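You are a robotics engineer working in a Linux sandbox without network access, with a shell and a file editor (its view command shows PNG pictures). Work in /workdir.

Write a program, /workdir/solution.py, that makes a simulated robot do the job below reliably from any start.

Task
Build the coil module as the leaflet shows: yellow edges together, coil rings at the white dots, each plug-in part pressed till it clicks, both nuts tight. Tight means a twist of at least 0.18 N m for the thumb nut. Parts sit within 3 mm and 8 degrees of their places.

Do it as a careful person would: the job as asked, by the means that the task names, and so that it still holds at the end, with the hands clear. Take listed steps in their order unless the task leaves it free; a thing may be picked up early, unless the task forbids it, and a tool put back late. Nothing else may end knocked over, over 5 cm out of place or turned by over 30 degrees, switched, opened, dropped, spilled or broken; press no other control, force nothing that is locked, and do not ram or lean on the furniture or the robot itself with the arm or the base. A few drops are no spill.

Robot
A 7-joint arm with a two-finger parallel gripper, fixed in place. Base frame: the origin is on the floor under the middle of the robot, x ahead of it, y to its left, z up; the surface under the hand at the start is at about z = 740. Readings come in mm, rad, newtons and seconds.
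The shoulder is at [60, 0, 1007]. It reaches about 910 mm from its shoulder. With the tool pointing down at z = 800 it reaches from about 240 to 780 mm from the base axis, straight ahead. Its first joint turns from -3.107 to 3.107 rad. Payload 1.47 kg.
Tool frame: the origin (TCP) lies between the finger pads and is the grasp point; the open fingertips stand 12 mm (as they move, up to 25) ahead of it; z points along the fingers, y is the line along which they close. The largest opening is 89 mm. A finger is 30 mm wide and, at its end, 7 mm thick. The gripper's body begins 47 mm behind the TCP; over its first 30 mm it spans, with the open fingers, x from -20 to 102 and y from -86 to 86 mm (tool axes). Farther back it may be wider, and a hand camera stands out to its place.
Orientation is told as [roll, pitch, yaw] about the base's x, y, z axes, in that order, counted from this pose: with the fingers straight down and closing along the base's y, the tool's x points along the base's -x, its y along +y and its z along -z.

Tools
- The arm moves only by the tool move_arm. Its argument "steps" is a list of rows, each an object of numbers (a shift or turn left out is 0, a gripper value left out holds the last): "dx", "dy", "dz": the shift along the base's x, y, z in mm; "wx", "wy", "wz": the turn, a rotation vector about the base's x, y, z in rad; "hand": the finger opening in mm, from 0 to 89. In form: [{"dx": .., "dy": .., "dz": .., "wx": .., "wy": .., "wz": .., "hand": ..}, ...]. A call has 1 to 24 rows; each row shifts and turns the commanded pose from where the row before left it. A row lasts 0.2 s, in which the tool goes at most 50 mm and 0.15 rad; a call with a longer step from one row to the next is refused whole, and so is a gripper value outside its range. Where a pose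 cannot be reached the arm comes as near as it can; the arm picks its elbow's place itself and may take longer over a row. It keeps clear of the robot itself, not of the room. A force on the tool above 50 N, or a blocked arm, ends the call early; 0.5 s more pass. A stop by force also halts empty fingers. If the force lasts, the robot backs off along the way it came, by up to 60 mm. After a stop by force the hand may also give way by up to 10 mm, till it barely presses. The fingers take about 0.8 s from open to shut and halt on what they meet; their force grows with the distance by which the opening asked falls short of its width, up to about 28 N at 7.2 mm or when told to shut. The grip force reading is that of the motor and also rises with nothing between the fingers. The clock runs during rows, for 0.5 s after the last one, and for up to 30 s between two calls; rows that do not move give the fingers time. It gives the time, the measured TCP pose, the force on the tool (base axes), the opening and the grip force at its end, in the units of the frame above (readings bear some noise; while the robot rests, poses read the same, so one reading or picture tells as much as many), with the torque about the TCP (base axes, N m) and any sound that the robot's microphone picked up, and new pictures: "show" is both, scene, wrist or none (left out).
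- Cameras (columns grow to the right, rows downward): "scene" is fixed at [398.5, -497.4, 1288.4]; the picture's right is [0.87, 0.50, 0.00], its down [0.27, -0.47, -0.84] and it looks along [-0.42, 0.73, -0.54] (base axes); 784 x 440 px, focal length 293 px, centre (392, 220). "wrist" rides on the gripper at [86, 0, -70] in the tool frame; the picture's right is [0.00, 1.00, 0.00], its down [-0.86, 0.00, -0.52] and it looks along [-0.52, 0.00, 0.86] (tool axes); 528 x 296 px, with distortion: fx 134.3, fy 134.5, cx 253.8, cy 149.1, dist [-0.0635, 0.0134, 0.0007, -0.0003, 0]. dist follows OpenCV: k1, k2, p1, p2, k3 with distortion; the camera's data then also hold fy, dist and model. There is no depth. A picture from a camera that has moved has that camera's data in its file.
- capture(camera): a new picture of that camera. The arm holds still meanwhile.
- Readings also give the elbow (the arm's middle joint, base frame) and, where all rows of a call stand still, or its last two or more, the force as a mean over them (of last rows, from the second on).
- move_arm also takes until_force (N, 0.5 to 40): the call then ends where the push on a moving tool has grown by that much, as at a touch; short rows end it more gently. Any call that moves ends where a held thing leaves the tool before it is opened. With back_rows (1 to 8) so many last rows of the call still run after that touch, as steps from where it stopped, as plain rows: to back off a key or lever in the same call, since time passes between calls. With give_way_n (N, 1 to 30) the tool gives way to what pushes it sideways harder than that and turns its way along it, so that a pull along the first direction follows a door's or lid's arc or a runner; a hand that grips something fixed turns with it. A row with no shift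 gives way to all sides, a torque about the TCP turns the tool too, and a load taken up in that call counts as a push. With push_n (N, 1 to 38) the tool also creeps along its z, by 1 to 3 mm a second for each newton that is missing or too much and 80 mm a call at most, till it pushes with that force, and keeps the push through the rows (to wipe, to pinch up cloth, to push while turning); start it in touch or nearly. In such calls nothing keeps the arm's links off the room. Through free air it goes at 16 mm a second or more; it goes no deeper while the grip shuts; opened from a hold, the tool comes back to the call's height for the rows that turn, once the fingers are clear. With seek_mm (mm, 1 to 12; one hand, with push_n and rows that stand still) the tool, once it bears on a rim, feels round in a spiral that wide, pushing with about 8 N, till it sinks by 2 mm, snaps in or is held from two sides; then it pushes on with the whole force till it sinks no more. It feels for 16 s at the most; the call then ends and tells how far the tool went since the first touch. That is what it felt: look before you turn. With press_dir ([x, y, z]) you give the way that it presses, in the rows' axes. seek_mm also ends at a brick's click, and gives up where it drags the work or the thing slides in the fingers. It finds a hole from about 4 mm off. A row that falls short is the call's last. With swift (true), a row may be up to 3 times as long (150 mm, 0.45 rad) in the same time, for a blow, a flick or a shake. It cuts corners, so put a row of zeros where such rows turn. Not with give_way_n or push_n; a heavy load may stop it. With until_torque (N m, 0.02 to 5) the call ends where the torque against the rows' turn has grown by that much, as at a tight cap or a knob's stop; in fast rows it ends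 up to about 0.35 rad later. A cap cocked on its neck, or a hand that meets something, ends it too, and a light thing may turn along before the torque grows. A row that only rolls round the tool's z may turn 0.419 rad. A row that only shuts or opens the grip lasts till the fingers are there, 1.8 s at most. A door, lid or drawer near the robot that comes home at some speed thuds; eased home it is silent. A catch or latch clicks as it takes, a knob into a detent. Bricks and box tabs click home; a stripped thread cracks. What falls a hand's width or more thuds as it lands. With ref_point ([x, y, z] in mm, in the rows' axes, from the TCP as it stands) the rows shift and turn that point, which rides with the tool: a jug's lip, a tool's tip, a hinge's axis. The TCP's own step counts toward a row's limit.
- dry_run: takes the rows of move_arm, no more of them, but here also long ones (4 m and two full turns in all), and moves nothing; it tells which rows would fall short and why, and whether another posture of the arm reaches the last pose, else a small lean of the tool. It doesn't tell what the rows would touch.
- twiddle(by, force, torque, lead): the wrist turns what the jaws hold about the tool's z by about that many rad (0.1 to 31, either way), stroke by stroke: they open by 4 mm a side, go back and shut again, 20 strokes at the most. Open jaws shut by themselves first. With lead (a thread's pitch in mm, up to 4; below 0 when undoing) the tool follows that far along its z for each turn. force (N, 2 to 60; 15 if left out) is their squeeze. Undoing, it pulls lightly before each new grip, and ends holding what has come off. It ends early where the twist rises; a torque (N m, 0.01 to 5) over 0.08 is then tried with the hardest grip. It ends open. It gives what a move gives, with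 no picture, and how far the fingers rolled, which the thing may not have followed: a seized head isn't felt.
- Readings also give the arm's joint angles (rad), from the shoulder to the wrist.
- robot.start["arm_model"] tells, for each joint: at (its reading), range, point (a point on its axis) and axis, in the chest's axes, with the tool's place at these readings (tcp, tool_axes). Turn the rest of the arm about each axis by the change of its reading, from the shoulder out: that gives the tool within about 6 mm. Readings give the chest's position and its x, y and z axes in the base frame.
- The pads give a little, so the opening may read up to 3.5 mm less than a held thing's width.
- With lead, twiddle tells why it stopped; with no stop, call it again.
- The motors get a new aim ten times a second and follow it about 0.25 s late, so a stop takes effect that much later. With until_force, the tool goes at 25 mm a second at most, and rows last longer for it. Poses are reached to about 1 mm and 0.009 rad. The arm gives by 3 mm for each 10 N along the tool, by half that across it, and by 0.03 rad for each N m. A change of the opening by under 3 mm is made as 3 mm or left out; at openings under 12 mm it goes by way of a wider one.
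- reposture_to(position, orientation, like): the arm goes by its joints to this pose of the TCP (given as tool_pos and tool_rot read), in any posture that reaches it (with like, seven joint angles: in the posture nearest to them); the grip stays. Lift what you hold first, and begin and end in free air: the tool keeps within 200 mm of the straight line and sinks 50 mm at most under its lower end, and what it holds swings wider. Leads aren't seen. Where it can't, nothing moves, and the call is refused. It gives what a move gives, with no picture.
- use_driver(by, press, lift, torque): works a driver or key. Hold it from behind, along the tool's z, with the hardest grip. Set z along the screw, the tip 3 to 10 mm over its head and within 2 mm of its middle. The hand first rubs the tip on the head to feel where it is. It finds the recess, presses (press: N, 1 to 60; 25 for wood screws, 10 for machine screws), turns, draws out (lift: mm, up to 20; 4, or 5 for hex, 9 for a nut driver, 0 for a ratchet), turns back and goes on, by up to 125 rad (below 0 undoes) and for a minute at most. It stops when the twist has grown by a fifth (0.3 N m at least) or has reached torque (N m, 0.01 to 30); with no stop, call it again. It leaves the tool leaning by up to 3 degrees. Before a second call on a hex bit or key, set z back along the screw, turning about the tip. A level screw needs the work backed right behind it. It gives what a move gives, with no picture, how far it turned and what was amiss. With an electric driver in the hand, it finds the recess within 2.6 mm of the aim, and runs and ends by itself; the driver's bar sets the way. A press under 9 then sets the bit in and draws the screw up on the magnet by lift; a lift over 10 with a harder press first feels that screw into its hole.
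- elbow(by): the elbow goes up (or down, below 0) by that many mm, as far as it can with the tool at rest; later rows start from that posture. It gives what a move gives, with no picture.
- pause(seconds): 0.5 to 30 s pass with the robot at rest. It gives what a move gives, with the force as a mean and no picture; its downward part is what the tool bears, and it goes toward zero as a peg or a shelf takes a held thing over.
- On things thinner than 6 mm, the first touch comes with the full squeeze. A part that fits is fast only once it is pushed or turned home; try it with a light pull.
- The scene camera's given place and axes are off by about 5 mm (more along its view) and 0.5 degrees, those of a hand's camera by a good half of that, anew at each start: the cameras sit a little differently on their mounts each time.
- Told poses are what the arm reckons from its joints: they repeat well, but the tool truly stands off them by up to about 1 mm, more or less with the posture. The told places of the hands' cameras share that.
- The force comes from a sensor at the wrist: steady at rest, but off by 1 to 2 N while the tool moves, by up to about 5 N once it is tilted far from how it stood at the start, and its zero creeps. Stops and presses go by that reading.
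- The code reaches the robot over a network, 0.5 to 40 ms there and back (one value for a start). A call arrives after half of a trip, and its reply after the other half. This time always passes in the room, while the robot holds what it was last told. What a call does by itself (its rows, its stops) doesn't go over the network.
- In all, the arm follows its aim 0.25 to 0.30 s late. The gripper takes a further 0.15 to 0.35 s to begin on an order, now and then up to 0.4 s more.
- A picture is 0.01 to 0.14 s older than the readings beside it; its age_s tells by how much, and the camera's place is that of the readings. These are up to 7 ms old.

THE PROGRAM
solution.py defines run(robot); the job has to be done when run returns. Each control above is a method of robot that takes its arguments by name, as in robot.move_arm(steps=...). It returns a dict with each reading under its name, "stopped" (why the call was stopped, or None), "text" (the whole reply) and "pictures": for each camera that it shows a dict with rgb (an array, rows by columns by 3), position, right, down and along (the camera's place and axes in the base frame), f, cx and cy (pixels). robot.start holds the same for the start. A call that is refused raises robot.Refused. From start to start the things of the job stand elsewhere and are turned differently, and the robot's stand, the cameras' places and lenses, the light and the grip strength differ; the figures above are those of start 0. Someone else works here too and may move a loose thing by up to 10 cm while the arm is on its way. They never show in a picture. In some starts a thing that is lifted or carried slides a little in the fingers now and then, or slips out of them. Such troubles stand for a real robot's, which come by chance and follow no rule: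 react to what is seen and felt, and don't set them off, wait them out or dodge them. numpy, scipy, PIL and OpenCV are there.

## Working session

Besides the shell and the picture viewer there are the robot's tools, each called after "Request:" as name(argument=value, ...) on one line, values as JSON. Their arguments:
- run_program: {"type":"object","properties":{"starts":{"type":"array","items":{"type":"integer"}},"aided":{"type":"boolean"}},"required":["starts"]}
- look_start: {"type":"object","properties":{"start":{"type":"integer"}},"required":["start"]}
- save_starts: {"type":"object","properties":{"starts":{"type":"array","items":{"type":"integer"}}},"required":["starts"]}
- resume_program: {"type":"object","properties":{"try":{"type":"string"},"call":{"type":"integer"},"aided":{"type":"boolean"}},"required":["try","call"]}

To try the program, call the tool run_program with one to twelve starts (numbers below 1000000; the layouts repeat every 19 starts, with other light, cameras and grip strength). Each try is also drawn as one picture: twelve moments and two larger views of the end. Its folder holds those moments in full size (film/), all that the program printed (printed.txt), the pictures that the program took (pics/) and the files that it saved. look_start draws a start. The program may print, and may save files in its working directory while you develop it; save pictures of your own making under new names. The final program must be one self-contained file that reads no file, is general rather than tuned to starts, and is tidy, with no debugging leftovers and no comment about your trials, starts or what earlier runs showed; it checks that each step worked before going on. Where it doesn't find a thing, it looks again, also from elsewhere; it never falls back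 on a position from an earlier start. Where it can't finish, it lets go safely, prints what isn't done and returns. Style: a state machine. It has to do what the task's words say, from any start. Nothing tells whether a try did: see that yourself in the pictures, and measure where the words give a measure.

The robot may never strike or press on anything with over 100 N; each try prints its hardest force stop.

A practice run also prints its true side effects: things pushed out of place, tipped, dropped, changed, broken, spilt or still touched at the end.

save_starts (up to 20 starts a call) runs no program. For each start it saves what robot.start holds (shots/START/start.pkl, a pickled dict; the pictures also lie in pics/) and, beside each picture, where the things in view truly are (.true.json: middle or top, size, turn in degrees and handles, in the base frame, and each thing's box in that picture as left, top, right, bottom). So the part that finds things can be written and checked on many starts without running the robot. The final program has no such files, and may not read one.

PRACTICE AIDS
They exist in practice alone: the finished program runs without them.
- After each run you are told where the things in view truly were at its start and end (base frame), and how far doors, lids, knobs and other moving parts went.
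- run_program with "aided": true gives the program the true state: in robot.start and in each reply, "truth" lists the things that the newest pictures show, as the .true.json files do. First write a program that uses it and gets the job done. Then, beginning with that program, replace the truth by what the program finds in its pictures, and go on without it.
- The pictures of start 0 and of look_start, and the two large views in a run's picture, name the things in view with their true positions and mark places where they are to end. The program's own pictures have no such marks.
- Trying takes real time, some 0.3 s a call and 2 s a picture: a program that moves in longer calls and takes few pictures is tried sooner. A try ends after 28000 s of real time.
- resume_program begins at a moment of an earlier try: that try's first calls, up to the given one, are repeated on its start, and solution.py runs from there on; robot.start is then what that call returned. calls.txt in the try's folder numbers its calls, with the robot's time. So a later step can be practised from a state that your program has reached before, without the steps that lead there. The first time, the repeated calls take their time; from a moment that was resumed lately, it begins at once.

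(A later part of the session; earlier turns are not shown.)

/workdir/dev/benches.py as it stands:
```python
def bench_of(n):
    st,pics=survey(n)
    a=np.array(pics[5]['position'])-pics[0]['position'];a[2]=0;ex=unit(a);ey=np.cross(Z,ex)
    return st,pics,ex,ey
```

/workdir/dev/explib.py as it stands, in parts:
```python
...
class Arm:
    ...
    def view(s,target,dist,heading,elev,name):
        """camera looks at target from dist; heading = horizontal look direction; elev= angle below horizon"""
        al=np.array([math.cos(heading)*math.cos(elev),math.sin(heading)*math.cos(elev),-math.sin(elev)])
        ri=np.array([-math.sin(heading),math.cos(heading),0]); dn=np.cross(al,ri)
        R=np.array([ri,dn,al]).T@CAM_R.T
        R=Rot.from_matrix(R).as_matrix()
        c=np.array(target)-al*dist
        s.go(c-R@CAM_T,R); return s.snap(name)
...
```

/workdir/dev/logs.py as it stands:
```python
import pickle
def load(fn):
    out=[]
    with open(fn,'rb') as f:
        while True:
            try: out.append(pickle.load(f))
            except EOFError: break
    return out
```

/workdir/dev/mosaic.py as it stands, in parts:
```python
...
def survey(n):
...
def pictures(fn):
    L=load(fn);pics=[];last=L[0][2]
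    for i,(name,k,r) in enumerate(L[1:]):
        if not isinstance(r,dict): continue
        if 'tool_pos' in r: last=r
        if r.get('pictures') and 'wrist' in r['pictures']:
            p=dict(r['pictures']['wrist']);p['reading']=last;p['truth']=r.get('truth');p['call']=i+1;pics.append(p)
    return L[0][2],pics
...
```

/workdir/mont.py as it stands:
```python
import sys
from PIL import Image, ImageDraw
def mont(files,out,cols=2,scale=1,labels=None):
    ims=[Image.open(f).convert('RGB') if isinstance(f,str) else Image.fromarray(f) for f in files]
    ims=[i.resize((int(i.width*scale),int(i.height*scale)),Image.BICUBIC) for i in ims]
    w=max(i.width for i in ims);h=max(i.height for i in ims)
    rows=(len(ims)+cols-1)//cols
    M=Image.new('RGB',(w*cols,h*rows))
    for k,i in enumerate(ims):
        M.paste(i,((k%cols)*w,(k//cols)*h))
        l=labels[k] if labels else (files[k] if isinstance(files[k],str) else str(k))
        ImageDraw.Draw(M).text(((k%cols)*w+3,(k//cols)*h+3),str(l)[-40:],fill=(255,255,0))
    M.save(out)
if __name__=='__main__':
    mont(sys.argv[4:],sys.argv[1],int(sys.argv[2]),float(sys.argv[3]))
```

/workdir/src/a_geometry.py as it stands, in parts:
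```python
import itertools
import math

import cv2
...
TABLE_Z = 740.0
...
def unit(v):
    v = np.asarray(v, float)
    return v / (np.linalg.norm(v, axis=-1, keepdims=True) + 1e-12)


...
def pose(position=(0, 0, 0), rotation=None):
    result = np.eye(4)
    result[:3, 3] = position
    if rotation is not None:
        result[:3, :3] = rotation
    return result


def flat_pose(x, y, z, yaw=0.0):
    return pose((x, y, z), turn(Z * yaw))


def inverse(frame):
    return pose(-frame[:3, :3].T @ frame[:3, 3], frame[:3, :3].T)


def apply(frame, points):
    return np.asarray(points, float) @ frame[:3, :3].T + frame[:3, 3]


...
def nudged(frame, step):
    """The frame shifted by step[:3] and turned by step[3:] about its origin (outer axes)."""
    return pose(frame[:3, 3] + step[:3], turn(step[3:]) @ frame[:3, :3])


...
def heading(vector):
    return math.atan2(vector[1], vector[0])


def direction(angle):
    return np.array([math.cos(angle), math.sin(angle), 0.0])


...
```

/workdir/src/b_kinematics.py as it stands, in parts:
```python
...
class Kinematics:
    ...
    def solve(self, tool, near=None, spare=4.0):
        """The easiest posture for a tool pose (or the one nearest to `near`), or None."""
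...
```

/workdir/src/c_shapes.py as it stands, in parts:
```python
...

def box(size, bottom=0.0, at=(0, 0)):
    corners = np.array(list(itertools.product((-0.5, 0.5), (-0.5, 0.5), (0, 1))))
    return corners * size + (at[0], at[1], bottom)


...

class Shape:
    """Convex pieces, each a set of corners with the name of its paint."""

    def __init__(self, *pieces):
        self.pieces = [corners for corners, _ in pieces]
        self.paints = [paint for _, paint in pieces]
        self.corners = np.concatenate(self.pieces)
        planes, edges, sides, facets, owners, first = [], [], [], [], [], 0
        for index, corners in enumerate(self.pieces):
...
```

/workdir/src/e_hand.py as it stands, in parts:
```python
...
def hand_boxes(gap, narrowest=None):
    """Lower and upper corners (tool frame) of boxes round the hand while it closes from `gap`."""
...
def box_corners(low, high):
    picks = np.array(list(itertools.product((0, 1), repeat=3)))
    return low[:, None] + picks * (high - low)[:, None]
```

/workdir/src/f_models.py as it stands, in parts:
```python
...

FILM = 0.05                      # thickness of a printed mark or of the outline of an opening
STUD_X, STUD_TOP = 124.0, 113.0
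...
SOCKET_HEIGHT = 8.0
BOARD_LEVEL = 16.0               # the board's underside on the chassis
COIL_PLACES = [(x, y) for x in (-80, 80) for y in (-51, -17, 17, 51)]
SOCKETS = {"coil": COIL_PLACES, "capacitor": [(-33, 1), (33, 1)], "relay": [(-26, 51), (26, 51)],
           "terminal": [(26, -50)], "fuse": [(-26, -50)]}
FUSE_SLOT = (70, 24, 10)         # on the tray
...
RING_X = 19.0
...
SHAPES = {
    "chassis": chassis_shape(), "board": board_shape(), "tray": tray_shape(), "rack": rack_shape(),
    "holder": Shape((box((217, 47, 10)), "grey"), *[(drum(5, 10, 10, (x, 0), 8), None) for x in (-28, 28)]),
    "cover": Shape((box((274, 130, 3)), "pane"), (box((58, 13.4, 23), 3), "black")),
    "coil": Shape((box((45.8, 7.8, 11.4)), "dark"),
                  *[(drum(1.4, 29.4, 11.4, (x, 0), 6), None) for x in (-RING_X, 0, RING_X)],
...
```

View /workdir/v/a.png

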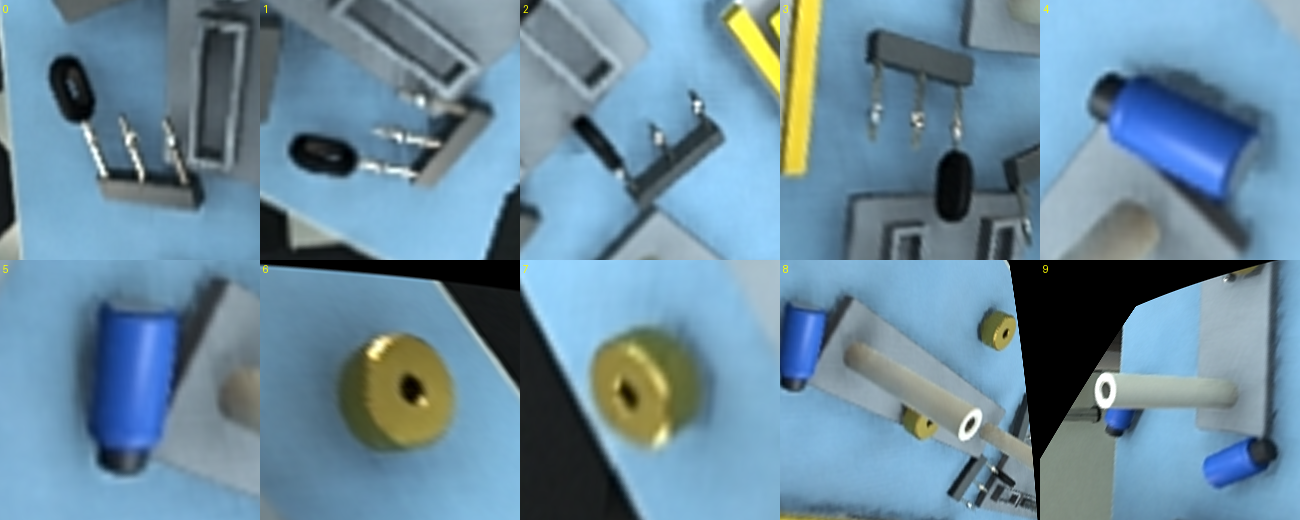

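```bash
cd /workdir && mkdir -p old && cp -r src old/src1 && python - <<'E'
import re
s=open('src/a_geometry.py').read()
s=s.replace("import itertools\nimport math\n","import functools\nimport itertools\nimport math\n")
s=s.replace('''def inverse(frame):''','''def poses(positions, rotations):
    """A stack of frames."""
    result = np.tile(np.eye(4), (len(positions), 1, 1))
    result[:, :3, 3], result[:, :3, :3] = positions, rotations
    return result


def turns(vectors):
    """A stack of rotation matrices."""
    return Rotation.from_rotvec(vectors).as_matrix()


def lattice(*axes):
    """All combinations of the axes' values, one in each row."""
    return np.stack(np.meshgrid(*axes, indexing="ij"), -1).reshape(-1, len(axes))


def ramp(value, low, high):
    """0 at low, 1 at high."""
    return np.clip((value - low) / (high - low), 0, 1)


def inverse(frame):''')
open('src/a_geometry.py','w').write(s)

s=open('src/c_shapes.py').read()
i=s.index('class Shape:')
s=s[:i]+'''def spread_picks(weights, count):
    """Indices of `count` items, evenly spread and as frequent as their weights."""
    total = np.cumsum(weights)
    return np.searchsorted(total, (np.arange(count) + 0.5) / count * total[-1])


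class Shape:
    """Convex pieces, each a set of corners with the name of its paint."""

    def __init__(self, *pieces):
        self.pieces = [corners for corners, _ in pieces]
        self.paints = np.array([PAINTS.index(paint) if paint else -1 for _, paint in pieces])
        self.corners = np.concatenate(self.pieces)
        planes, edges, sides, owners, first = [], [], [], [], 0
        self.hulls = [ConvexHull(corners) for corners in self.pieces]
        for index, hull in enumerate(self.hulls):
            planes.append(np.unique(hull.equations.round(5), axis=0))
            for face, triangle in enumerate(hull.simplices):
                for opposite, other in enumerate(hull.neighbors[face]):
                    normals = hull.equations[[face, other], :3]
                    if face < other and normals[0] @ normals[1] < 0.9995:
                        edges.append(np.delete(triangle, opposite) + first)
                        sides.append(normals)
                        owners.append(index)
            first += len(hull.points)
        self.edges, self.sides, self.owners = np.array(edges), np.array(sides), np.array(owners)
        self.creased = (self.sides[:, 0] * self.sides[:, 1]).sum(1) < 0.5
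        self.planes = np.concatenate(planes)
        self.first_planes = np.cumsum([0] + [len(group) for group in planes[:-1]])
        self.extremes = self.corners[ConvexHull(self.corners).vertices]
        self.middle = (self.corners.min(0) + self.corners.max(0)) / 2
        self.radius = np.linalg.norm(self.corners - self.middle, axis=1).max()
        self.probe_count = 24 if self.radius < 60 else 60
        self._sketches = {}

    def distance(self, points):
        """About how far outside the shape the points lie; negative inside."""
        outside = points @ self.planes[:, :3].T + self.planes[:, 3]
        return np.maximum.reduceat(outside, self.first_planes, axis=1).min(1)

    def hides(self, points, eye, skin=0.12):
        """Which of the points some piece hides from the eye (all in the shape's frame)."""
        outside = points @ self.planes[:, :3].T + self.planes[:, 3] + skin
        rate = (eye - points) @ self.planes[:, :3].T
        crossing = -outside / np.where(np.abs(rate) < 1e-9, 1e-9, rate)
        enter = np.maximum.reduceat(np.where(rate <= -1e-9, crossing, 0.0), self.first_planes, axis=1)
        leave = np.minimum.reduceat(np.where(rate > -1e-9, crossing, 1.0), self.first_planes, axis=1)
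        return (np.maximum(enter, 0.0) < np.minimum(leave, 1.0)).any(1)

    def outline(self, eye, spacing):
        """Evenly spread points on the edges that the eye sees, their directions and pieces."""
        start, end = self.corners[self.edges.T]
        sight = unit(eye - start)
        facing = (self.sides * sight[:, None]).sum(2)
        drawn = (facing[:, 0] * facing[:, 1] < 0) | (self.creased & (facing.min(1) > 0.15))
        lengths = np.linalg.norm(np.cross(end - start, sight), axis=1) * drawn
        total = np.cumsum(lengths)
        stations = np.arange(spacing / 2, total[-1], spacing)
        edge = np.searchsorted(total, stations)
        points = end[edge] + (start - end)[edge] * ((total[edge] - stations) / lengths[edge])[:, None]
        seen = ~self.hides(points, eye)
        return points[seen], unit(end - start)[edge[seen]], self.owners[edge[seen]]

    @functools.cached_property
    def skin(self):
        """Points spread evenly over the pieces' faces, their normals and paints."""
        triangles = np.concatenate([hull.points[hull.simplices] for hull in self.hulls])
        normals = np.concatenate([hull.equations[:, :3] for hull in self.hulls])
        paints = np.repeat(self.paints, [len(hull.simplices) for hull in self.hulls])
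        spans = triangles[:, 1:] - triangles[:, :1]
        face = spread_picks(np.linalg.norm(np.cross(spans[:, 0], spans[:, 1]), axis=1), 25 * self.probe_count)
        shares = np.random.default_rng(0).dirichlet(np.ones(3), len(face))
        return np.einsum("ni,nij->nj", shares, triangles[face]), normals[face], paints[face]

    def _sketch(self, toward):
        """Probes on the paint, just beside the shape, on its edges and a step along those."""
        count, eye = self.probe_count, self.middle + toward * (160 + self.radius)
        points, normals, paints = self.skin
        facing = np.maximum((normals * unit(eye - points)).sum(1) - 0.2, 0)
        facing[facing > 0] *= ~self.hides(points[facing > 0], eye)
        shown = np.bincount(paints + 1, facing)[paints + 1]
        on = spread_picks(facing * (paints >= 0) / np.sqrt(shown + 1e-9), count)
        edge, along, owners = self.outline(eye, self.radius / 14)
        aside = unit(np.cross(along, eye - edge)) * (2 + self.radius / 50)
        beside, beside_paints = np.r_[edge + aside, edge - aside], np.tile(self.paints[owners], 2)
        empty = ~self.hides(2 * beside - eye, eye)
        off = spread_picks(empty * (beside_paints >= 0) + 1e-9, count)
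        lined = spread_picks(np.ones(len(edge)), 2 * count)
        probes = np.r_[points[on], beside[off], edge[lined], edge[lined] + along[lined]]
        return probes.astype(np.float32), np.r_[paints[on], beside_paints[off]]

    def sketches(self, towards):
        """The probes and their paints for each of many lines of sight."""
        cells = np.round(towards * 3).astype(int)
        _, first, back = np.unique(cells @ (1, 8, 64), return_index=True, return_inverse=True)
        cells = [tuple(cell) for cell in cells[first]]
        for cell in set(cells) - set(self._sketches):
            self._sketches[cell] = self._sketch(unit(cell))
        return [np.array(part)[back] for part in zip(*map(self._sketches.get, cells))]
'''
s=s.replace('''
def box(size''','''
PAINTS = ("table", "grey", "dark", "black", "white", "blue", "green", "yellow", "orange", "red")


def box(size''',1)
open('src/c_shapes.py','w').write(s)
E
cat > src/d_view.py <<'E'
# ---------------------------------------------------------------- pictures

TABLE_COLOUR = np.array([0.72, 1.0, 1.16], np.float32)
# hue, its tolerance (degrees) and the least saturation of each bright paint
HUES = {"blue": (200, 30, 0.14), "green": (105, 35, 0.05), "yellow": (30, 22, 0.08),
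        "orange": (-9, 20, 0.14), "red": (-42, 22, 0.12)}


def sample(image, pixels, method=cv2.INTER_LINEAR):
    """The image's values at any array of pixel positions; zero outside."""
    flat = pixels.reshape(-1, 2).astype(np.float32)
    padded = np.zeros((len(flat) // 4096 + 1, 4096 if len(flat) >= 4096 else len(flat) + 1, 2), np.float32)
    padded.reshape(-1, 2)[:len(flat)] = flat
    values = cv2.remap(image, padded, None, method)
    return values.reshape((-1,) + image.shape[2:])[:len(flat)].reshape(pixels.shape[:-1] + image.shape[2:])


class Camera:
    """What is learnt about a camera: how it truly sits on its mount, how it shows the table."""

    def __init__(self):
        self.mount = np.eye(4)
        self.table = TABLE_COLOUR * 130

    def meter(self, image):
        red, green, blue = np.moveaxis(image, 2, 0)
        table = (blue > 1.35 * red) & (blue < 2.0 * red) & (green > 1.2 * red) & (green > 50)
        if table.sum() > 1500:
            self.table = np.median(image[table], 0)
        return self.table


class View:
    """A picture, freed of distortion, with its camera's pose."""

    def __init__(self, picture, camera):
        raw = np.asarray(picture["rgb"], np.float32)
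        lens = np.array([[picture["f"], 0, picture["cx"]], [0, picture.get("fy", picture["f"]), picture["cy"]], Z])
        self.lens = lens + np.outer((20, 12, 0), Z)
        bend = np.array(picture.get("dist", np.zeros(5)), float)
        size = raw.shape[1] + 40, raw.shape[0] + 24
        self.source = cv2.initUndistortRectifyMap(lens, bend, None, self.lens, size, cv2.CV_32FC2)[0]
        self.image = np.maximum(cv2.remap(raw, self.source, None, cv2.INTER_CUBIC), 0)
        self.clear = ((self.source > 1) & (self.source < np.array(raw.shape[1::-1]) - 2)).all(2).astype(np.float32)
        self.clear[[0, -1]] = self.clear[:, [0, -1]] = 0
        axes = np.array([picture["right"], picture["down"], picture["along"]]).T
        self.told = pose(picture["position"], Rotation.from_matrix(axes).as_matrix())
        self.camera, self.table = camera, camera.meter(raw)
        self._layers = {}

    @property
    def frame(self):
        return self.told @ self.camera.mount

    @property
    def eye(self):
        return self.frame[:3, 3]

    @property
    def matrix(self):
        return self.lens @ inverse(self.frame)[:3]

    def project(self, points):
        matrix = self.matrix.astype(points.dtype)
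        scaled = points @ matrix[:, :3].T + matrix[:, 3]
        return np.clip(scaled[..., :2] / np.maximum(scaled[..., 2:], 1e-3), -3000, 3000)

    def cover(self, pieces):
        """Marks what convex pieces (base frame) hide as not to be used."""
        clear = self.clear.astype(np.uint8)
        for corners in pieces:
            hull = cv2.convexHull(np.round(self.project(corners)).astype(np.int32))
            cv2.fillConvexPoly(clear, hull, 0)
            cv2.polylines(clear, [hull], True, 0, 2)
        self.clear = clear.astype(np.float32)

    @functools.cached_property
    def paints(self):
        """For each paint, how much each pixel looks like it."""
        colour = cv2.GaussianBlur(self.image, (0, 0), 0.5) * (TABLE_COLOUR / self.table) + 0.04
        red, green, blue = np.moveaxis(colour / colour.sum(2, keepdims=True), 2, 0)
        warm, leafy = red - blue + 0.03, 2 * green - red - blue - 0.03
        light, strength = np.log(colour.max(2)), np.hypot(warm, leafy)
        hue = np.degrees(np.arctan2(leafy, warm))
        dull = ramp(strength, 0.11, 0.06)
        paints = {name: ramp(np.abs((hue - middle + 180) % 360 - 180), width, width / 2)
                  * ramp(strength, least, least + 0.1) * ramp(light, -1.8, -1.2)
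                  for name, (middle, width, least) in HUES.items()}
        paints["table"] = ramp(np.hypot(warm + 0.13, leafy - 0.01), 0.075, 0.04) * ramp(light, -0.9, -0.5)
        paints["grey"] = dull * ramp(light, -1.1, -0.6)
        paints["dark"] = ramp(strength, 0.2, 0.1) * ramp(light, -0.25, -0.7)
        paints["black"] = ramp(strength, 0.3, 0.15) * ramp(light, -0.8, -1.5)
        paints["white"] = ramp(strength, 0.2, 0.12) * ramp(warm, -0.025, 0.015) * ramp(light, -0.7, -0.3)
        return np.array([paints[name] for name in PAINTS], np.float32)

    @functools.cached_property
    def grain(self):
        """The edges' strength times the cosine and sine of twice their direction."""
        across, down = (cv2.Scharr(self.image, -1, *order) / 16 for order in ((1, 0), (0, 1)))
        grain = np.array([(down ** 2 - across ** 2).sum(2), -2 * (across * down).sum(2)])
        power = (across ** 2 + down ** 2).sum(2)
        return grain / (0.6 * power + 0.8 * cv2.GaussianBlur(power, (0, 0), 1.3) + 20 ** 2)

    def layers(self, blur):
        """The paints and the grain, blurred, in one flat array."""
        if blur not in self._layers:
            layers = [cv2.GaussianBlur(layer, (0, 0), blur) for layer in (*self.paints, *self.grain)]
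            self._layers[blur] = np.array(layers, np.float16).ravel()
        return self._layers[blur]

    def agreement(self, shape, frames, blur):
        """How well the shape at each frame explains the picture, and the share of it that is in view."""
        rotations, count = frames[:, :3, :3], shape.probe_count
        sight = unit(self.eye - rotations @ shape.middle - frames[:, :3, 3])
        probes, paints = shape.sketches(np.einsum("nji,nj->ni", rotations, sight))
        matrices = (self.matrix @ frames).astype(np.float32)
        scaled = matrices[:, :, :3] @ probes.transpose(0, 2, 1) + matrices[:, :, 3:]
        column, row = (scaled[:, axis] / np.maximum(scaled[:, 2], 1) for axis in (0, 1))
        height, width = self.clear.shape
        index = (np.clip(row[:, :4 * count] + 0.5, 0, height - 1).astype(np.int32) * width
                 + np.clip(column[:, :4 * count] + 0.5, 0, width - 1).astype(np.int32))
        layers, clear = self.layers(blur), self.clear.ravel()[index]
        painted = layers[index[:, :2 * count] + paints * self.clear.size]
        across, down = (along[:, 4 * count:] - along[:, 2 * count:4 * count] for along in (column, row))
        cosine, sine = (layers[index[:, 2 * count:] + (len(PAINTS) + k) * self.clear.size] for k in (0, 1))
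        lined = (cosine * (across ** 2 - down ** 2) + sine * 2 * across * down) / (across ** 2 + down ** 2 + 1e-6)
        values = (np.c_[painted, lined] * clear).reshape(len(frames), 4, count).sum(2)
        shares = values / (clear.reshape(len(frames), 4, count).sum(2) + 0.1 * count)
        return shares @ (0.5, -0.3, 0.3 + 0.15 * blur, 0.3 + 0.15 * blur), clear.mean(1)


class Edges:
    """A thing's outline matched to the nearest edges of one picture."""

    def __init__(self, thing, view, reach, others=()):
        shape, eye = thing.shape, view.eye
        pixel_mm = np.linalg.norm(eye - thing.centre) / view.lens[0, 0]
        points, along, _ = shape.outline(apply(inverse(thing.frame), eye), pixel_mm * max(1.5, shape.radius / 40))
        points, along = apply(thing.frame, points), along @ thing.frame[:3, :3].T
        seen = sample(view.clear, view.project(points)) > 0.99
        for other in others:
            seen[seen] = ~other.hides(points[seen], eye)
        self.points = points[seen]
        pixels = view.project(self.points)
        slopes = np.stack([view.project(self.points + 0.1 * axis) - pixels for axis in (X, Y, Z)], -1) * 10
        tangents = unit(np.einsum("nij,nj->ni", slopes, along[seen]))
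        normals = tangents[:, ::-1] * (1, -1)
        self.slopes = np.einsum("ni,nij->nj", normals, slopes)
        steps = np.arange(-math.ceil(2 * reach + 3), math.ceil(2 * reach + 3) + 1) / 2
        line = pixels[:, None] + steps[:, None] * normals[:, None]
        profile = sum(sample(view.image, line + side * tangents[:, None], cv2.INTER_CUBIC)
                      for side in (-0.8, 0, 0.8)) / 3
        rise = np.linalg.norm(profile[:, 2:] - profile[:, :-2], axis=2)
        before, here, after = rise[:, :-2], rise[:, 1:-1], rise[:, 2:]
        merit = ((here >= before) & (here > after)) * here / (here + 25) * np.exp(-(steps[2:-2] / reach) ** 2)
        pick = np.arange(len(merit)), merit.argmax(1)
        curve = np.minimum(before[pick] - 2 * here[pick] + after[pick], -1e-6)
        self.misses = steps[2:-2][pick[1]] + np.clip(0.25 * (before[pick] - after[pick]) / curve, -0.5, 0.5)
        contrast = (merit[pick] > 0) * here[pick] ** 2 / (here[pick] ** 2 + 12 ** 2)
        self.weights = contrast / (1 + (self.misses / (0.3 * reach)) ** 2)

    def rows(self, origin):
        """How the misses shrink as the thing is nudged about the origin."""
        return np.c_[self.slopes, np.cross(self.points - origin, self.slopes)]
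E
python - <<'E'
s=open('/workdir/src/f_models.py').read()
s=s.replace("FILM = 0.05   ","FILM = 0.3    ").replace("BOARD_LEVEL = 16.0","BOARD_LEVEL = 19.0")
open('/workdir/src/f_models.py','w').write(s)
E
cat > dev/base.py <<'E'
import sys,os,json,glob,pickle,time
os.chdir('/workdir');sys.path[:0]=['/workdir','/workdir/dev']
def source(upto='z'):
    return '\n\n'.join(open(f).read() for f in sorted(glob.glob('src/*.py')) if os.path.basename(f)[0]<=upto)
open('/tmp/SRC.py','w').write(source(os.environ.get('UPTO','z')))
exec(compile(open('/tmp/SRC.py').read(),'/tmp/SRC.py','exec'),globals())
from mosaic import survey,pictures
from mont import mont
from logs import load
TRUTH=json.load(open('dev/truth.json'))
def truth(n,name): return [t for t in TRUTH[str(n%19)] if t['name']==name]
np.set_printoptions(precision=2,suppress=True,linewidth=170)
COL={'coil':(255,0,255),'board':(255,0,0),'chassis':(255,0,0)}
def crop(view,c,half,n=300,things=(),col=(255,255,0)):
    c=np.array(c,float);d=unit(c-view.eye);ex=unit(view.frame[:3,0]-d*(d@view.frame[:3,0]));ey=np.cross(d,ex)
    g=(np.arange(n)+.5)/n*2*half-half
    im=sample(view.image,view.project(c+g[None,:,None]*ex+g[:,None,None]*ey),cv2.INTER_CUBIC)
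    im=np.ascontiguousarray(np.clip(im,0,255).astype(np.uint8))
    for t in things:
        P=apply(t.frame,t.shape.outline(apply(inverse(t.frame),view.eye),half/n*(8 if n<500 else 12))[0])-view.eye
        P=P*(np.linalg.norm(c-view.eye)/(P@d))[:,None]
        for u,v in zip((P@ex+half)/2/half*n,(P@ey+half)/2/half*n):
            if 0<=u<n and 0<=v<n: im[int(v),int(u)]=COL.get(t.kind,col)
    return im
def overlay(view,things,k=2):
    im=np.clip(cv2.resize(view.image*(.5+.5*view.clear[...,None]),None,fx=k,fy=k,interpolation=cv2.INTER_CUBIC),0,255).astype(np.uint8)
    for t in things:
        P=apply(t.frame,t.shape.outline(apply(inverse(t.frame),view.eye),2.5)[0])
        for u,v in (view.project(P)+.5)*k:
            if 0<=u<im.shape[1] and 0<=v<im.shape[0]: im[int(v),int(u)]=COL.get(t.kind,(255,255,0))
    return im
def top(view,frame,z,w,h,res,grid=10,at=(0,0)):
    xs=np.arange(-w/2,w/2,res)+res/2+at[0];ys=-(np.arange(-h/2,h/2,res)+res/2)+at[1]
    P=np.stack(np.broadcast_arrays(xs[None],ys[:,None],z),-1)
    im=np.ascontiguousarray(np.clip(sample(view.image,view.project(apply(frame,P)),cv2.INTER_CUBIC),0,255).astype(np.uint8))
    if grid:
        for x in range(-500,500,grid):
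            for y in range(-500,500,grid):
                u,v=int((x-at[0]+w/2)/res),int((h/2-y+at[1])/res)
                if 0<=u<im.shape[1] and 0<=v<im.shape[0]: cv2.circle(im,(u,v),2 if x%50==0 and y%50==0 else 0,(255,0,0),-1)
    return im
def tool_of(r): return pose(r['tool_pos'],Rotation.from_euler('xyz',r['tool_rot']).as_matrix()@np.diag([-1.,1,-1]))
def xview(p,cam):
    v=View(p,cam);v.tool=tool_of(p['reading']);v.gap=p['reading']['finger_gap']
    v.cover([apply(v.tool,c) for c in box_corners(*hand_boxes(v.gap))[:12] if c[:,2].min()>-90]);v.clear[v.source[...,1]>245]=0
    return v
def show(f): return '%s yaw %.2f z-axis %s'%(f[:3,3],np.degrees(heading(f[:3,0])),np.round(f[:2,2]*57.3,1))
def cam11():
    c=Camera();c.mount=pickle.load(open('dev/mount11b.pkl','rb'));return c
E
export OMP_NUM_THREADS=1; python - <<'E'
exec(open('dev/base.py').read())
ims=[]
cols=np.array([(120,180,255),(128,128,128),(90,0,90),(0,0,0),(255,255,255),(0,0,255),(0,255,0),(255,255,0),(255,128,0),(255,0,0)],float)
for n,i in((12,2),(16,3),(11,9),(1,4)):
    st,pics=survey(n);t=time.time();v=xview(pics[i],Camera());v.layers(1);print(time.time()-t)
    P=v.paints*np.array([1,.9,.9,1.2,1.1,1,1,1,1,1])[:,None,None];a=P.argmax(0);m=P.max(0).clip(0,1)[...,None]
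    ims+=[overlay(v,[],1)[:260],(cols[a]*m+(1-m)*(255,200,255)).astype(np.uint8)[:260],(np.hypot(*v.grain)*255).clip(0,255).astype(np.uint8)[:260]]
mont(ims,'v/a.png',3,.9)
E
```

```text
Traceback (most recent call last):
  File "<stdin>", line 1, in <module>
  File "<string>", line 6, in <module>
  File "/tmp/SRC.py", line 590, in <module>
    "cover": Shape((box((274, 130, 3)), "pane"), (box((58, 13.4, 23), 3), "black")),
             ~~~~~^^^^^^^^^^^^^^^^^^^^^^^^^^^^^^^^^^^^^^^^^^^^^^^^^^^^^^^^^^^^^^^^^
  File "/tmp/SRC.py", line 245, in __init__
    self.paints = np.array([PAINTS.index(paint) if paint else -1 for _, paint in pieces])
                            ~~~~~~~~~~~~^^^^^^^
ValueError: tuple.index(x): x not in tuple
```

View /workdir/v/a.png

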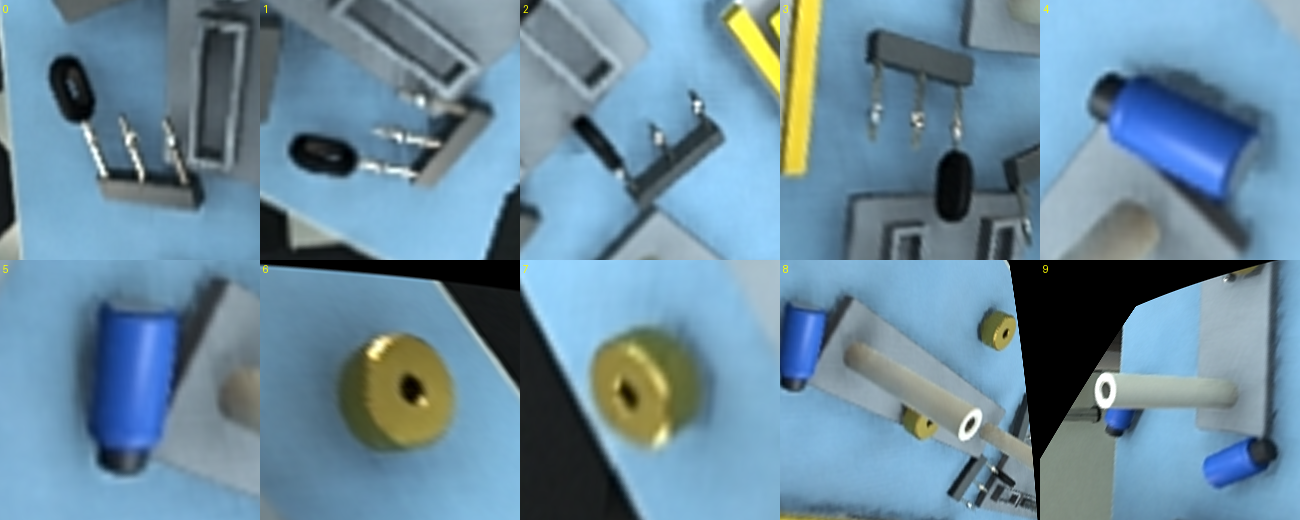

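```bash
cd /workdir && sed -i 's/(box((274, 130, 3)), "pane")/(box((274, 130, 3)), None)/' src/f_models.py && cat > dev/t_paint.py <<'E'
exec(open('dev/base.py').read())
ims=[]
cols=np.array([(120,180,255),(128,128,128),(90,0,90),(0,0,0),(255,255,255),(0,0,255),(0,255,0),(255,255,0),(255,128,0),(255,0,0)],float)
for n,i in((12,2),(16,3),(11,9),(1,4)):
    st,pics=survey(n);t=time.time();v=xview(pics[i],Camera());v.layers(1);print(time.time()-t)
    P=v.paints*np.array([1,.9,.9,1.2,1.1,1,1,1,1,1])[:,None,None];a=P.argmax(0);m=P.max(0).clip(0,1)[...,None]
    ims+=[overlay(v,[],1)[:260],(cols[a]*m+(1-m)*(255,200,255)).astype(np.uint8)[:260],(np.hypot(*v.grain)*255).clip(0,255).astype(np.uint8)[:260]]
mont(ims,'v/a.png',3,.9)
E
export OMP_NUM_THREADS=1; python dev/t_paint.py
```

```text
0.3815145492553711
0.23549699783325195
0.19462370872497559
0.19743680953979492
```

View /workdir/v/a.png

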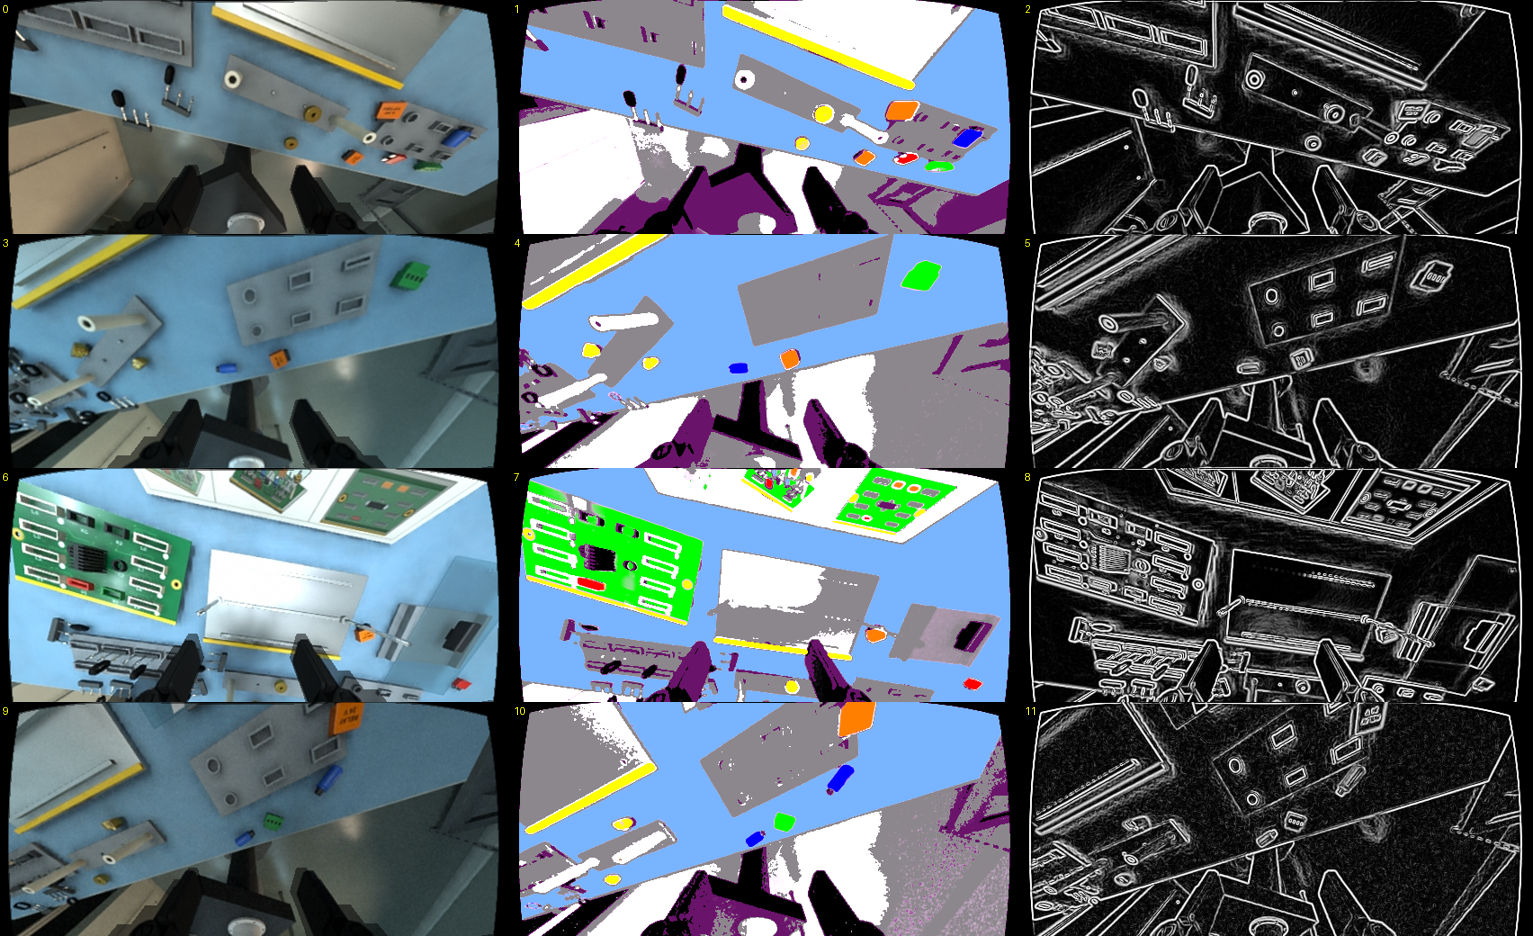

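```bash
cd /workdir && cat >> src/f_models.py <<'E'


class Thing:
    """Something on the bench: its kind, its pose, and how well the pictures bear that out."""

    def __init__(self, kind, frame, score=0.0):
        self.kind, self.frame, self.score = kind, frame, score
        self.shape = SHAPES[kind]

    @property
    def centre(self):
        return apply(self.frame, self.shape.middle)

    def distance(self, points):
        return self.shape.distance(apply(inverse(self.frame), points))

    def hides(self, points, eye):
        back = inverse(self.frame)
        return self.shape.hides(apply(back, points), apply(back, eye))
E
cat > src/g_search.py <<'E'
# ---------------------------------------------------------------- finding things in pictures

# the paint by which a loose thing is spotted, and where on the thing that paint centres
MARKS = {"coil": ("black", (RING_X, 0, 52.5)), "capacitor": ("blue", (0, 0, 24)), "relay": ("orange", (0, 0, 21)),
         "terminal": ("green", (0, 0, 14)), "fuse": ("red", (0, 0, 19)), "nut": ("yellow", (0, 0, 9)),
         "sleeve": ("white", (0, 0, 38)), "cover": ("black", (0, 0, 14))}
FREE, FLAT = np.ones(6), np.array([1.0, 1, 0, 0, 0, 1])


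def attitudes(tilts, spins, step):
    """Rotations with the given tilts of a thing's z axis and spins about it, at all headings."""
    return Rotation.from_euler("ZXZ", lattice(np.arange(0, 360, step), tilts, spins), degrees=True).as_matrix()


ANY_WAY_UP = np.r_[attitudes([0], [0], 10), attitudes([20, 45, 135, 180], np.arange(0, 360, 30), 30),
                   attitudes([70, 84, 96, 110], [0, 22, -22, 50, -50, 90, -90, 130, -130, 158, -158, 180], 12)]
NEARLY_LEVEL = np.r_[attitudes([0], [0], 6), attitudes([10], np.arange(0, 360, 8), 60)]


def nearness(views, points):
    """For each view and point, how much the view has to say about it."""
    merits = np.array([sample(view.clear, view.project(points)) / np.linalg.norm(points - view.eye, axis=1)
                       for view in views])
    return merits * (merits > 0.55 * merits.max(0))


def rate(shape, frames, views, blur):
    """How well the shape at each of the frames explains the views."""
    total, weight = np.zeros(len(frames)), np.full(len(frames), 1e-4)
    centres = frames[:, :3, :3] @ shape.middle + frames[:, :3, 3]
    for view, merit in zip(views, nearness(views, centres)):
        chosen = np.nonzero(merit)[0]
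        for part in (chosen[k:k + 1000] for k in range(0, len(chosen), 1000)):
            score, seen = view.agreement(shape, frames[part], blur)
            total[part] += score * seen * merit[part]
            weight[part] += seen * merit[part]
    return total / weight


def above_table(shape, frames):
    lowest = (frames[:, 2, :3] @ shape.extremes.T).min(1) + frames[:, 2, 3]
    frames[:, 2, 3] += np.maximum(TABLE_Z - 0.5 - lowest, 0)
    return frames


def improve(kind, frame, views, freedom, scale=4.0):
    """The best pose near a rough one, found by ever finer random trials."""
    shape, random = SHAPES[kind], np.random.default_rng(1)
    spread = np.diag(np.repeat((scale, 1.3 * scale / shape.radius), 3) * freedom)
    for blur in (2, 2, 2, 0.8, 0.8, 0.8, 0.8):
        steps = np.r_[np.zeros((1, 6)), random.normal(size=(50 if freedom is FLAT else 130, 6)) @ spread]
        rotations = turns(steps[:, 3:]) @ frame[:3, :3]
        trials = poses(apply(frame, shape.middle) + steps[:, :3] - rotations @ shape.middle, rotations)
        scores = rate(shape, above_table(shape, trials), views, blur)
        best = np.argsort(-scores)[:len(steps) // 10]
        frame = nudged(frame @ pose(shape.middle), steps[best].mean(0)) @ pose(-shape.middle)
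        frame = above_table(shape, frame[None])[0]
        values, vectors = np.linalg.eigh(0.6 * np.cov(steps[best].T) + 0.35 * spread.T @ spread)
        spread = (vectors * np.sqrt(np.maximum(values, 0))).T
    return Thing(kind, frame, rate(shape, frame[None], views, 0.8)[0])


def best_guesses(kind, frames, views, freedom, count):
    """The `count` most promising and distinct of many guessed poses, each improved; best first."""
    shape = SHAPES[kind]
    scores = rate(shape, above_table(shape, frames), views, 2)
    marks = frames[:, :3, :3] @ shape.corners[[0, -1]].T + frames[:, :3, 3:]
    found = []
    while len(found) < count and len(scores) and scores.max() > 0.05:
        best = scores.argmax()
        found.append(improve(kind, frames[best], views, freedom))
        scores[np.abs(marks - marks[best]).max((1, 2)) < 0.3 * shape.radius] = 0
    return sorted(found, key=lambda thing: -thing.score)


def votes(views, points, paint):
    """How much the views agree that there is that paint at each point."""
    merits = nearness(views, points)
    layer = PAINTS.index(paint)
    total = sum(merit * sample(view.paints[layer], view.project(points)) for view, merit in zip(views, merits))
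    return total / (merits.sum(0) + 0.1 * merits.max(0) + 1e-9) * ((merits > 0).sum(0) > 1)


class Space:
    """A block of the room over the table, in which the views are searched for patches of paint."""

    STEP = 3.5

    def __init__(self, views, frame, half_width, half_depth, height=110):
        axes = [np.arange(-half_width, half_width, self.STEP), np.arange(-half_depth, half_depth, self.STEP),
                np.arange(3, height, self.STEP)]
        self.views, self.size = views, [len(axis) for axis in axes]
        self.points = apply(frame, lattice(*axes)).astype(np.float32)
        self.open = np.arange(len(self.points))
        for view in views:
            table = cv2.erode(view.paints[PAINTS.index("table")] * view.clear, np.ones((5, 5)))
            self.open = self.open[sample(table, view.project(self.points[self.open])) < 0.9]

    def patches(self, paint, count, known=()):
        """The middles of the clearest patches of that paint that are not on known things."""
        vote = np.zeros(len(self.points), np.float32)
        vote[self.open] = votes(self.views, self.points[self.open], paint) ** 2
        vote[vote < 0.15] = 0
        for thing in known:
            near = np.nonzero(vote)[0]
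            near = near[np.linalg.norm(self.points[near] - thing.centre, axis=1) < thing.shape.radius + 5]
            vote[near[thing.distance(self.points[near]) < 5]] = 0
        vote = ndimage.gaussian_filter(vote.reshape(self.size), 1.4, mode="constant", truncate=2.5)
        peaks = np.nonzero(((vote == ndimage.maximum_filter(vote, 5)) & (vote > 0.06)).ravel())[0]
        return self.points[peaks[np.argsort(-vote.ravel()[peaks])[:count]]].astype(float)


def spot(kind, patch, views):
    """The pose of a thing whose marking paint is at the patch, or None."""
    rotations = NEARLY_LEVEL if kind == "cover" else ANY_WAY_UP
    guesses = poses(patch - rotations @ MARKS[kind][1], rotations)
    return next(iter(best_guesses(kind, guesses, views, FREE, 4)), None)


def fit(things, views, freedoms, others=(), reaches=(2.5, 2, 1.5, 1.2, 1.2), calibrate=False):
    """Sets the things' outlines on the pictures' edges, and with `calibrate` the camera on its mount.

    Returns the share of the outlines that found an edge."""
    camera = views[0].camera
    for reach in reaches:
        stiffness = [np.repeat((0.05, 0.05 * thing.shape.radius ** 2), 3) / (freedom ** 2 + 1e-12)
                     for thing, freedom in zip(things, freedoms)]
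        normal = np.diag(np.concatenate(stiffness + [np.repeat((0.1, 1e4), 3) * (1 if calibrate else 1e12)]))
        pull, support = np.zeros(len(normal)), [[0.0]]
        for index, thing in enumerate(things):
            slots = np.r_[6 * index:6 * index + 6, -6:0]
            for view in itertools.compress(views, nearness(views, thing.centre[None])[:, 0]):
                edges = Edges(thing, view, reach, in_the_way(thing, view, others))
                on_mount = (-edges.rows(view.eye).reshape(-1, 3) @ view.told[:3, :3]).reshape(-1, 6)
                rows = np.c_[edges.rows(thing.centre), on_mount]
                normal[np.ix_(slots, slots)] += rows.T @ (rows * edges.weights[:, None])
                pull[slots] += rows.T @ (edges.weights * edges.misses)
                support.append(edges.weights)
        steps = 1.2 * np.linalg.solve(normal, pull).reshape(-1, 6)
        for thing, step in zip(things, steps):
            thing.frame = nudged(thing.frame @ pose(thing.shape.middle), step) @ pose(-thing.shape.middle)
        if calibrate:
            camera.mount = nudged(camera.mount, steps[-1])
    return np.concatenate(support).mean()


def in_the_way(thing, view, others):
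    """Those of the other things that may hide some of the thing."""
    sight = view.eye - thing.centre
    result = []
    for other in others:
        offset = other.centre - thing.centre
        aside = offset - sight * np.clip(offset @ sight / (sight @ sight), 0, 1)
        if other is not thing and other.kind != "cover" and np.linalg.norm(aside) < thing.shape.radius + other.shape.radius:
            result.append(other)
    return result
E
cat > dev/t_rest.py <<'E'
exec(open('dev/base.py').read());exec(open('dev/benches.py').read())
ims=[]
for n in (12,16,5,9):
    st,pics,ex,ey=bench_of(n);cam=Camera();V=[xview(p,cam) for p in pics]
    c=np.array(truth(n,'guard cover')[0]['centre']);c[2]=0
    v=V[int(nearness(V,(c+Z*750)[None])[:,0].argmax())]
    ims.append(top(v,pose(c,np.c_[ex,ey,Z]),750,380,300,1,10))
st,P=pictures('runs/014_start11/log.pkl');st,P=pictures('runs/013_start11/log.pkl');cam=cam11();V=[xview(p,cam) for p in P]
c=np.array([206,648,0.]);v=V[int(nearness(V[-4:],(c+Z*750)[None])[:,0].argmax())-4]
ims.append(top(v,flat_pose(206,648,0,np.radians(-45)),750,380,300,1,10))
mont(ims,'v/a.png',3,1.3)
E
export OMP_NUM_THREADS=1; python dev/t_rest.py
```

```text
(no output)
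```

View /workdir/v/a.png

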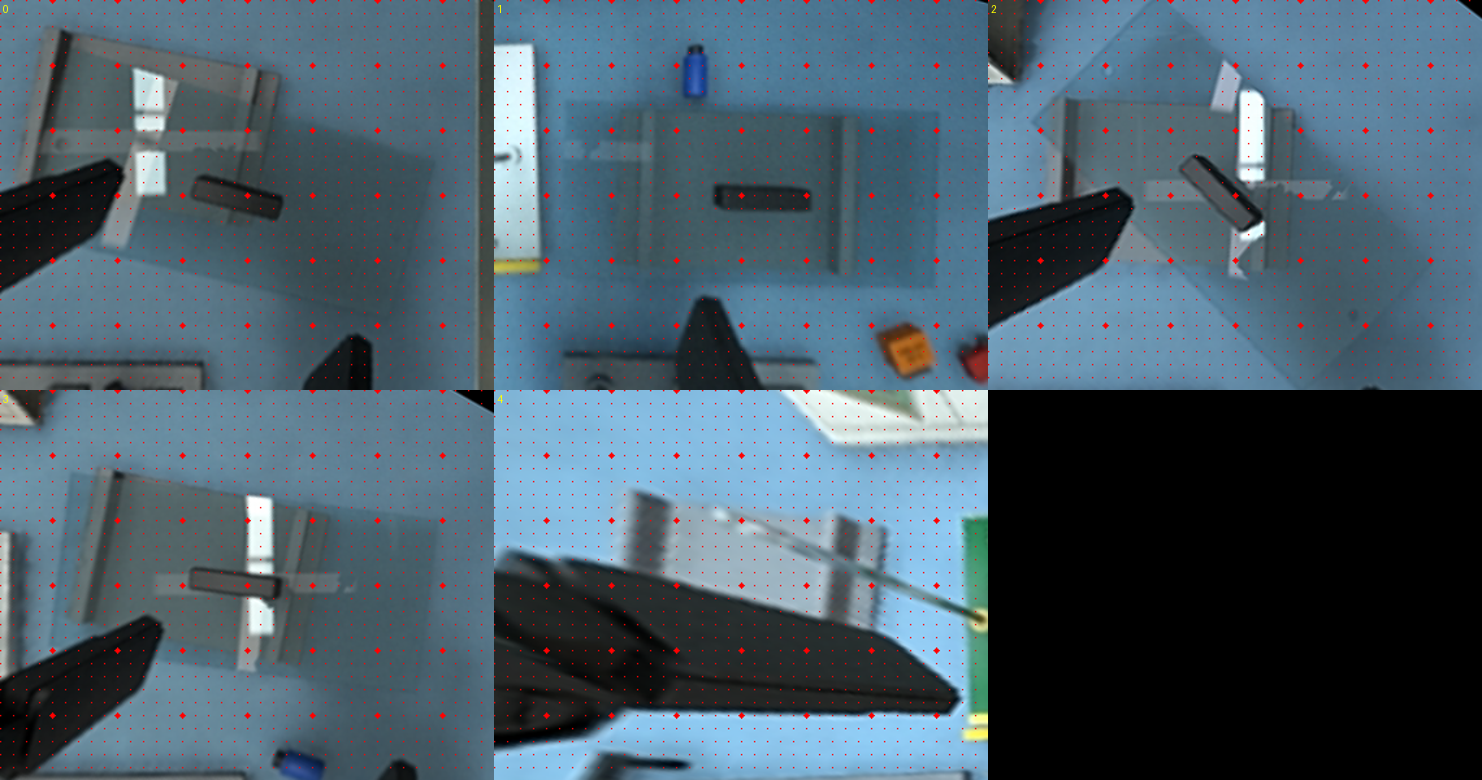

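```bash
cd /workdir && export OMP_NUM_THREADS=1 && python - <<'E'
exec(open('dev/base.py').read())
from PIL import Image
def pic(n):
    p=json.load(open('runs/004_start0/pics/%s.json'%n));p=p.get('camera',p) if 'position' not in p else p;p['rgb']=np.array(Image.open('runs/004_start0/pics/%s.png'%n).convert('RGB'));return p
import cam
def tri(obs):
    A=np.zeros((3,3));b=np.zeros(3)
    for n,u,v in obs:
        p=pic(n);K=np.array([[p['f'],0,p['cx']],[0,p.get('fy',p['f']),p['cy']],[0,0,1]])
        xy=cv2.undistortPointsIter(np.array([[[u,v]]],float),K,np.array(p.get('dist',[0]*5),float),None,None,(3,50,1e-6))[0,0]
        d=unit(np.array(p['right'])*xy[0]+np.array(p['down'])*xy[1]+p['along']);M=np.eye(3)-np.outer(d,d);A+=M;b+=M@p['position']
    return np.linalg.solve(A,b)
s=1/.6
TL=tri([('003_wrist',113*s,43*s),('006_wrist',(383-316)*s,44*s),('008_wrist',(646-632)*s,44.5*s),('000_scene',616,124)])
TR=tri([('006_wrist',(609-316)*s,46*s),('008_wrist',(870-632)*s,47*s),('010_wrist',(1134-948)*s,46*s),('000_scene',772,179)])
BL=tri([('021_wrist',118*s,(455-354)*s),('024_wrist',(370-316)*s,(455-354)*s),('000_scene',546,228)])
BR=tri([('026_wrist',(866-632)*s,(462-354)*s),('028_wrist',(1124-948)*s,(461-354)*s),('000_scene',673,287)])
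print(TL,TR,BL,BR);print(np.linalg.norm(TL-TR),np.linalg.norm(BL-BR),np.linalg.norm(TL-BL),np.linalg.norm(TR-BR),(TL+TR-BL-BR)/2)
E
```

```text
[ 571.91  778.36 1007.18] [ 843.52  454.92 1007.2 ] [433.09 713.35 672.82] [750.46 338.   740.2 ]
422.3573586826452 496.1397530111348 367.82986105875324 305.97534284292584 [115.94  90.96 300.68]
```

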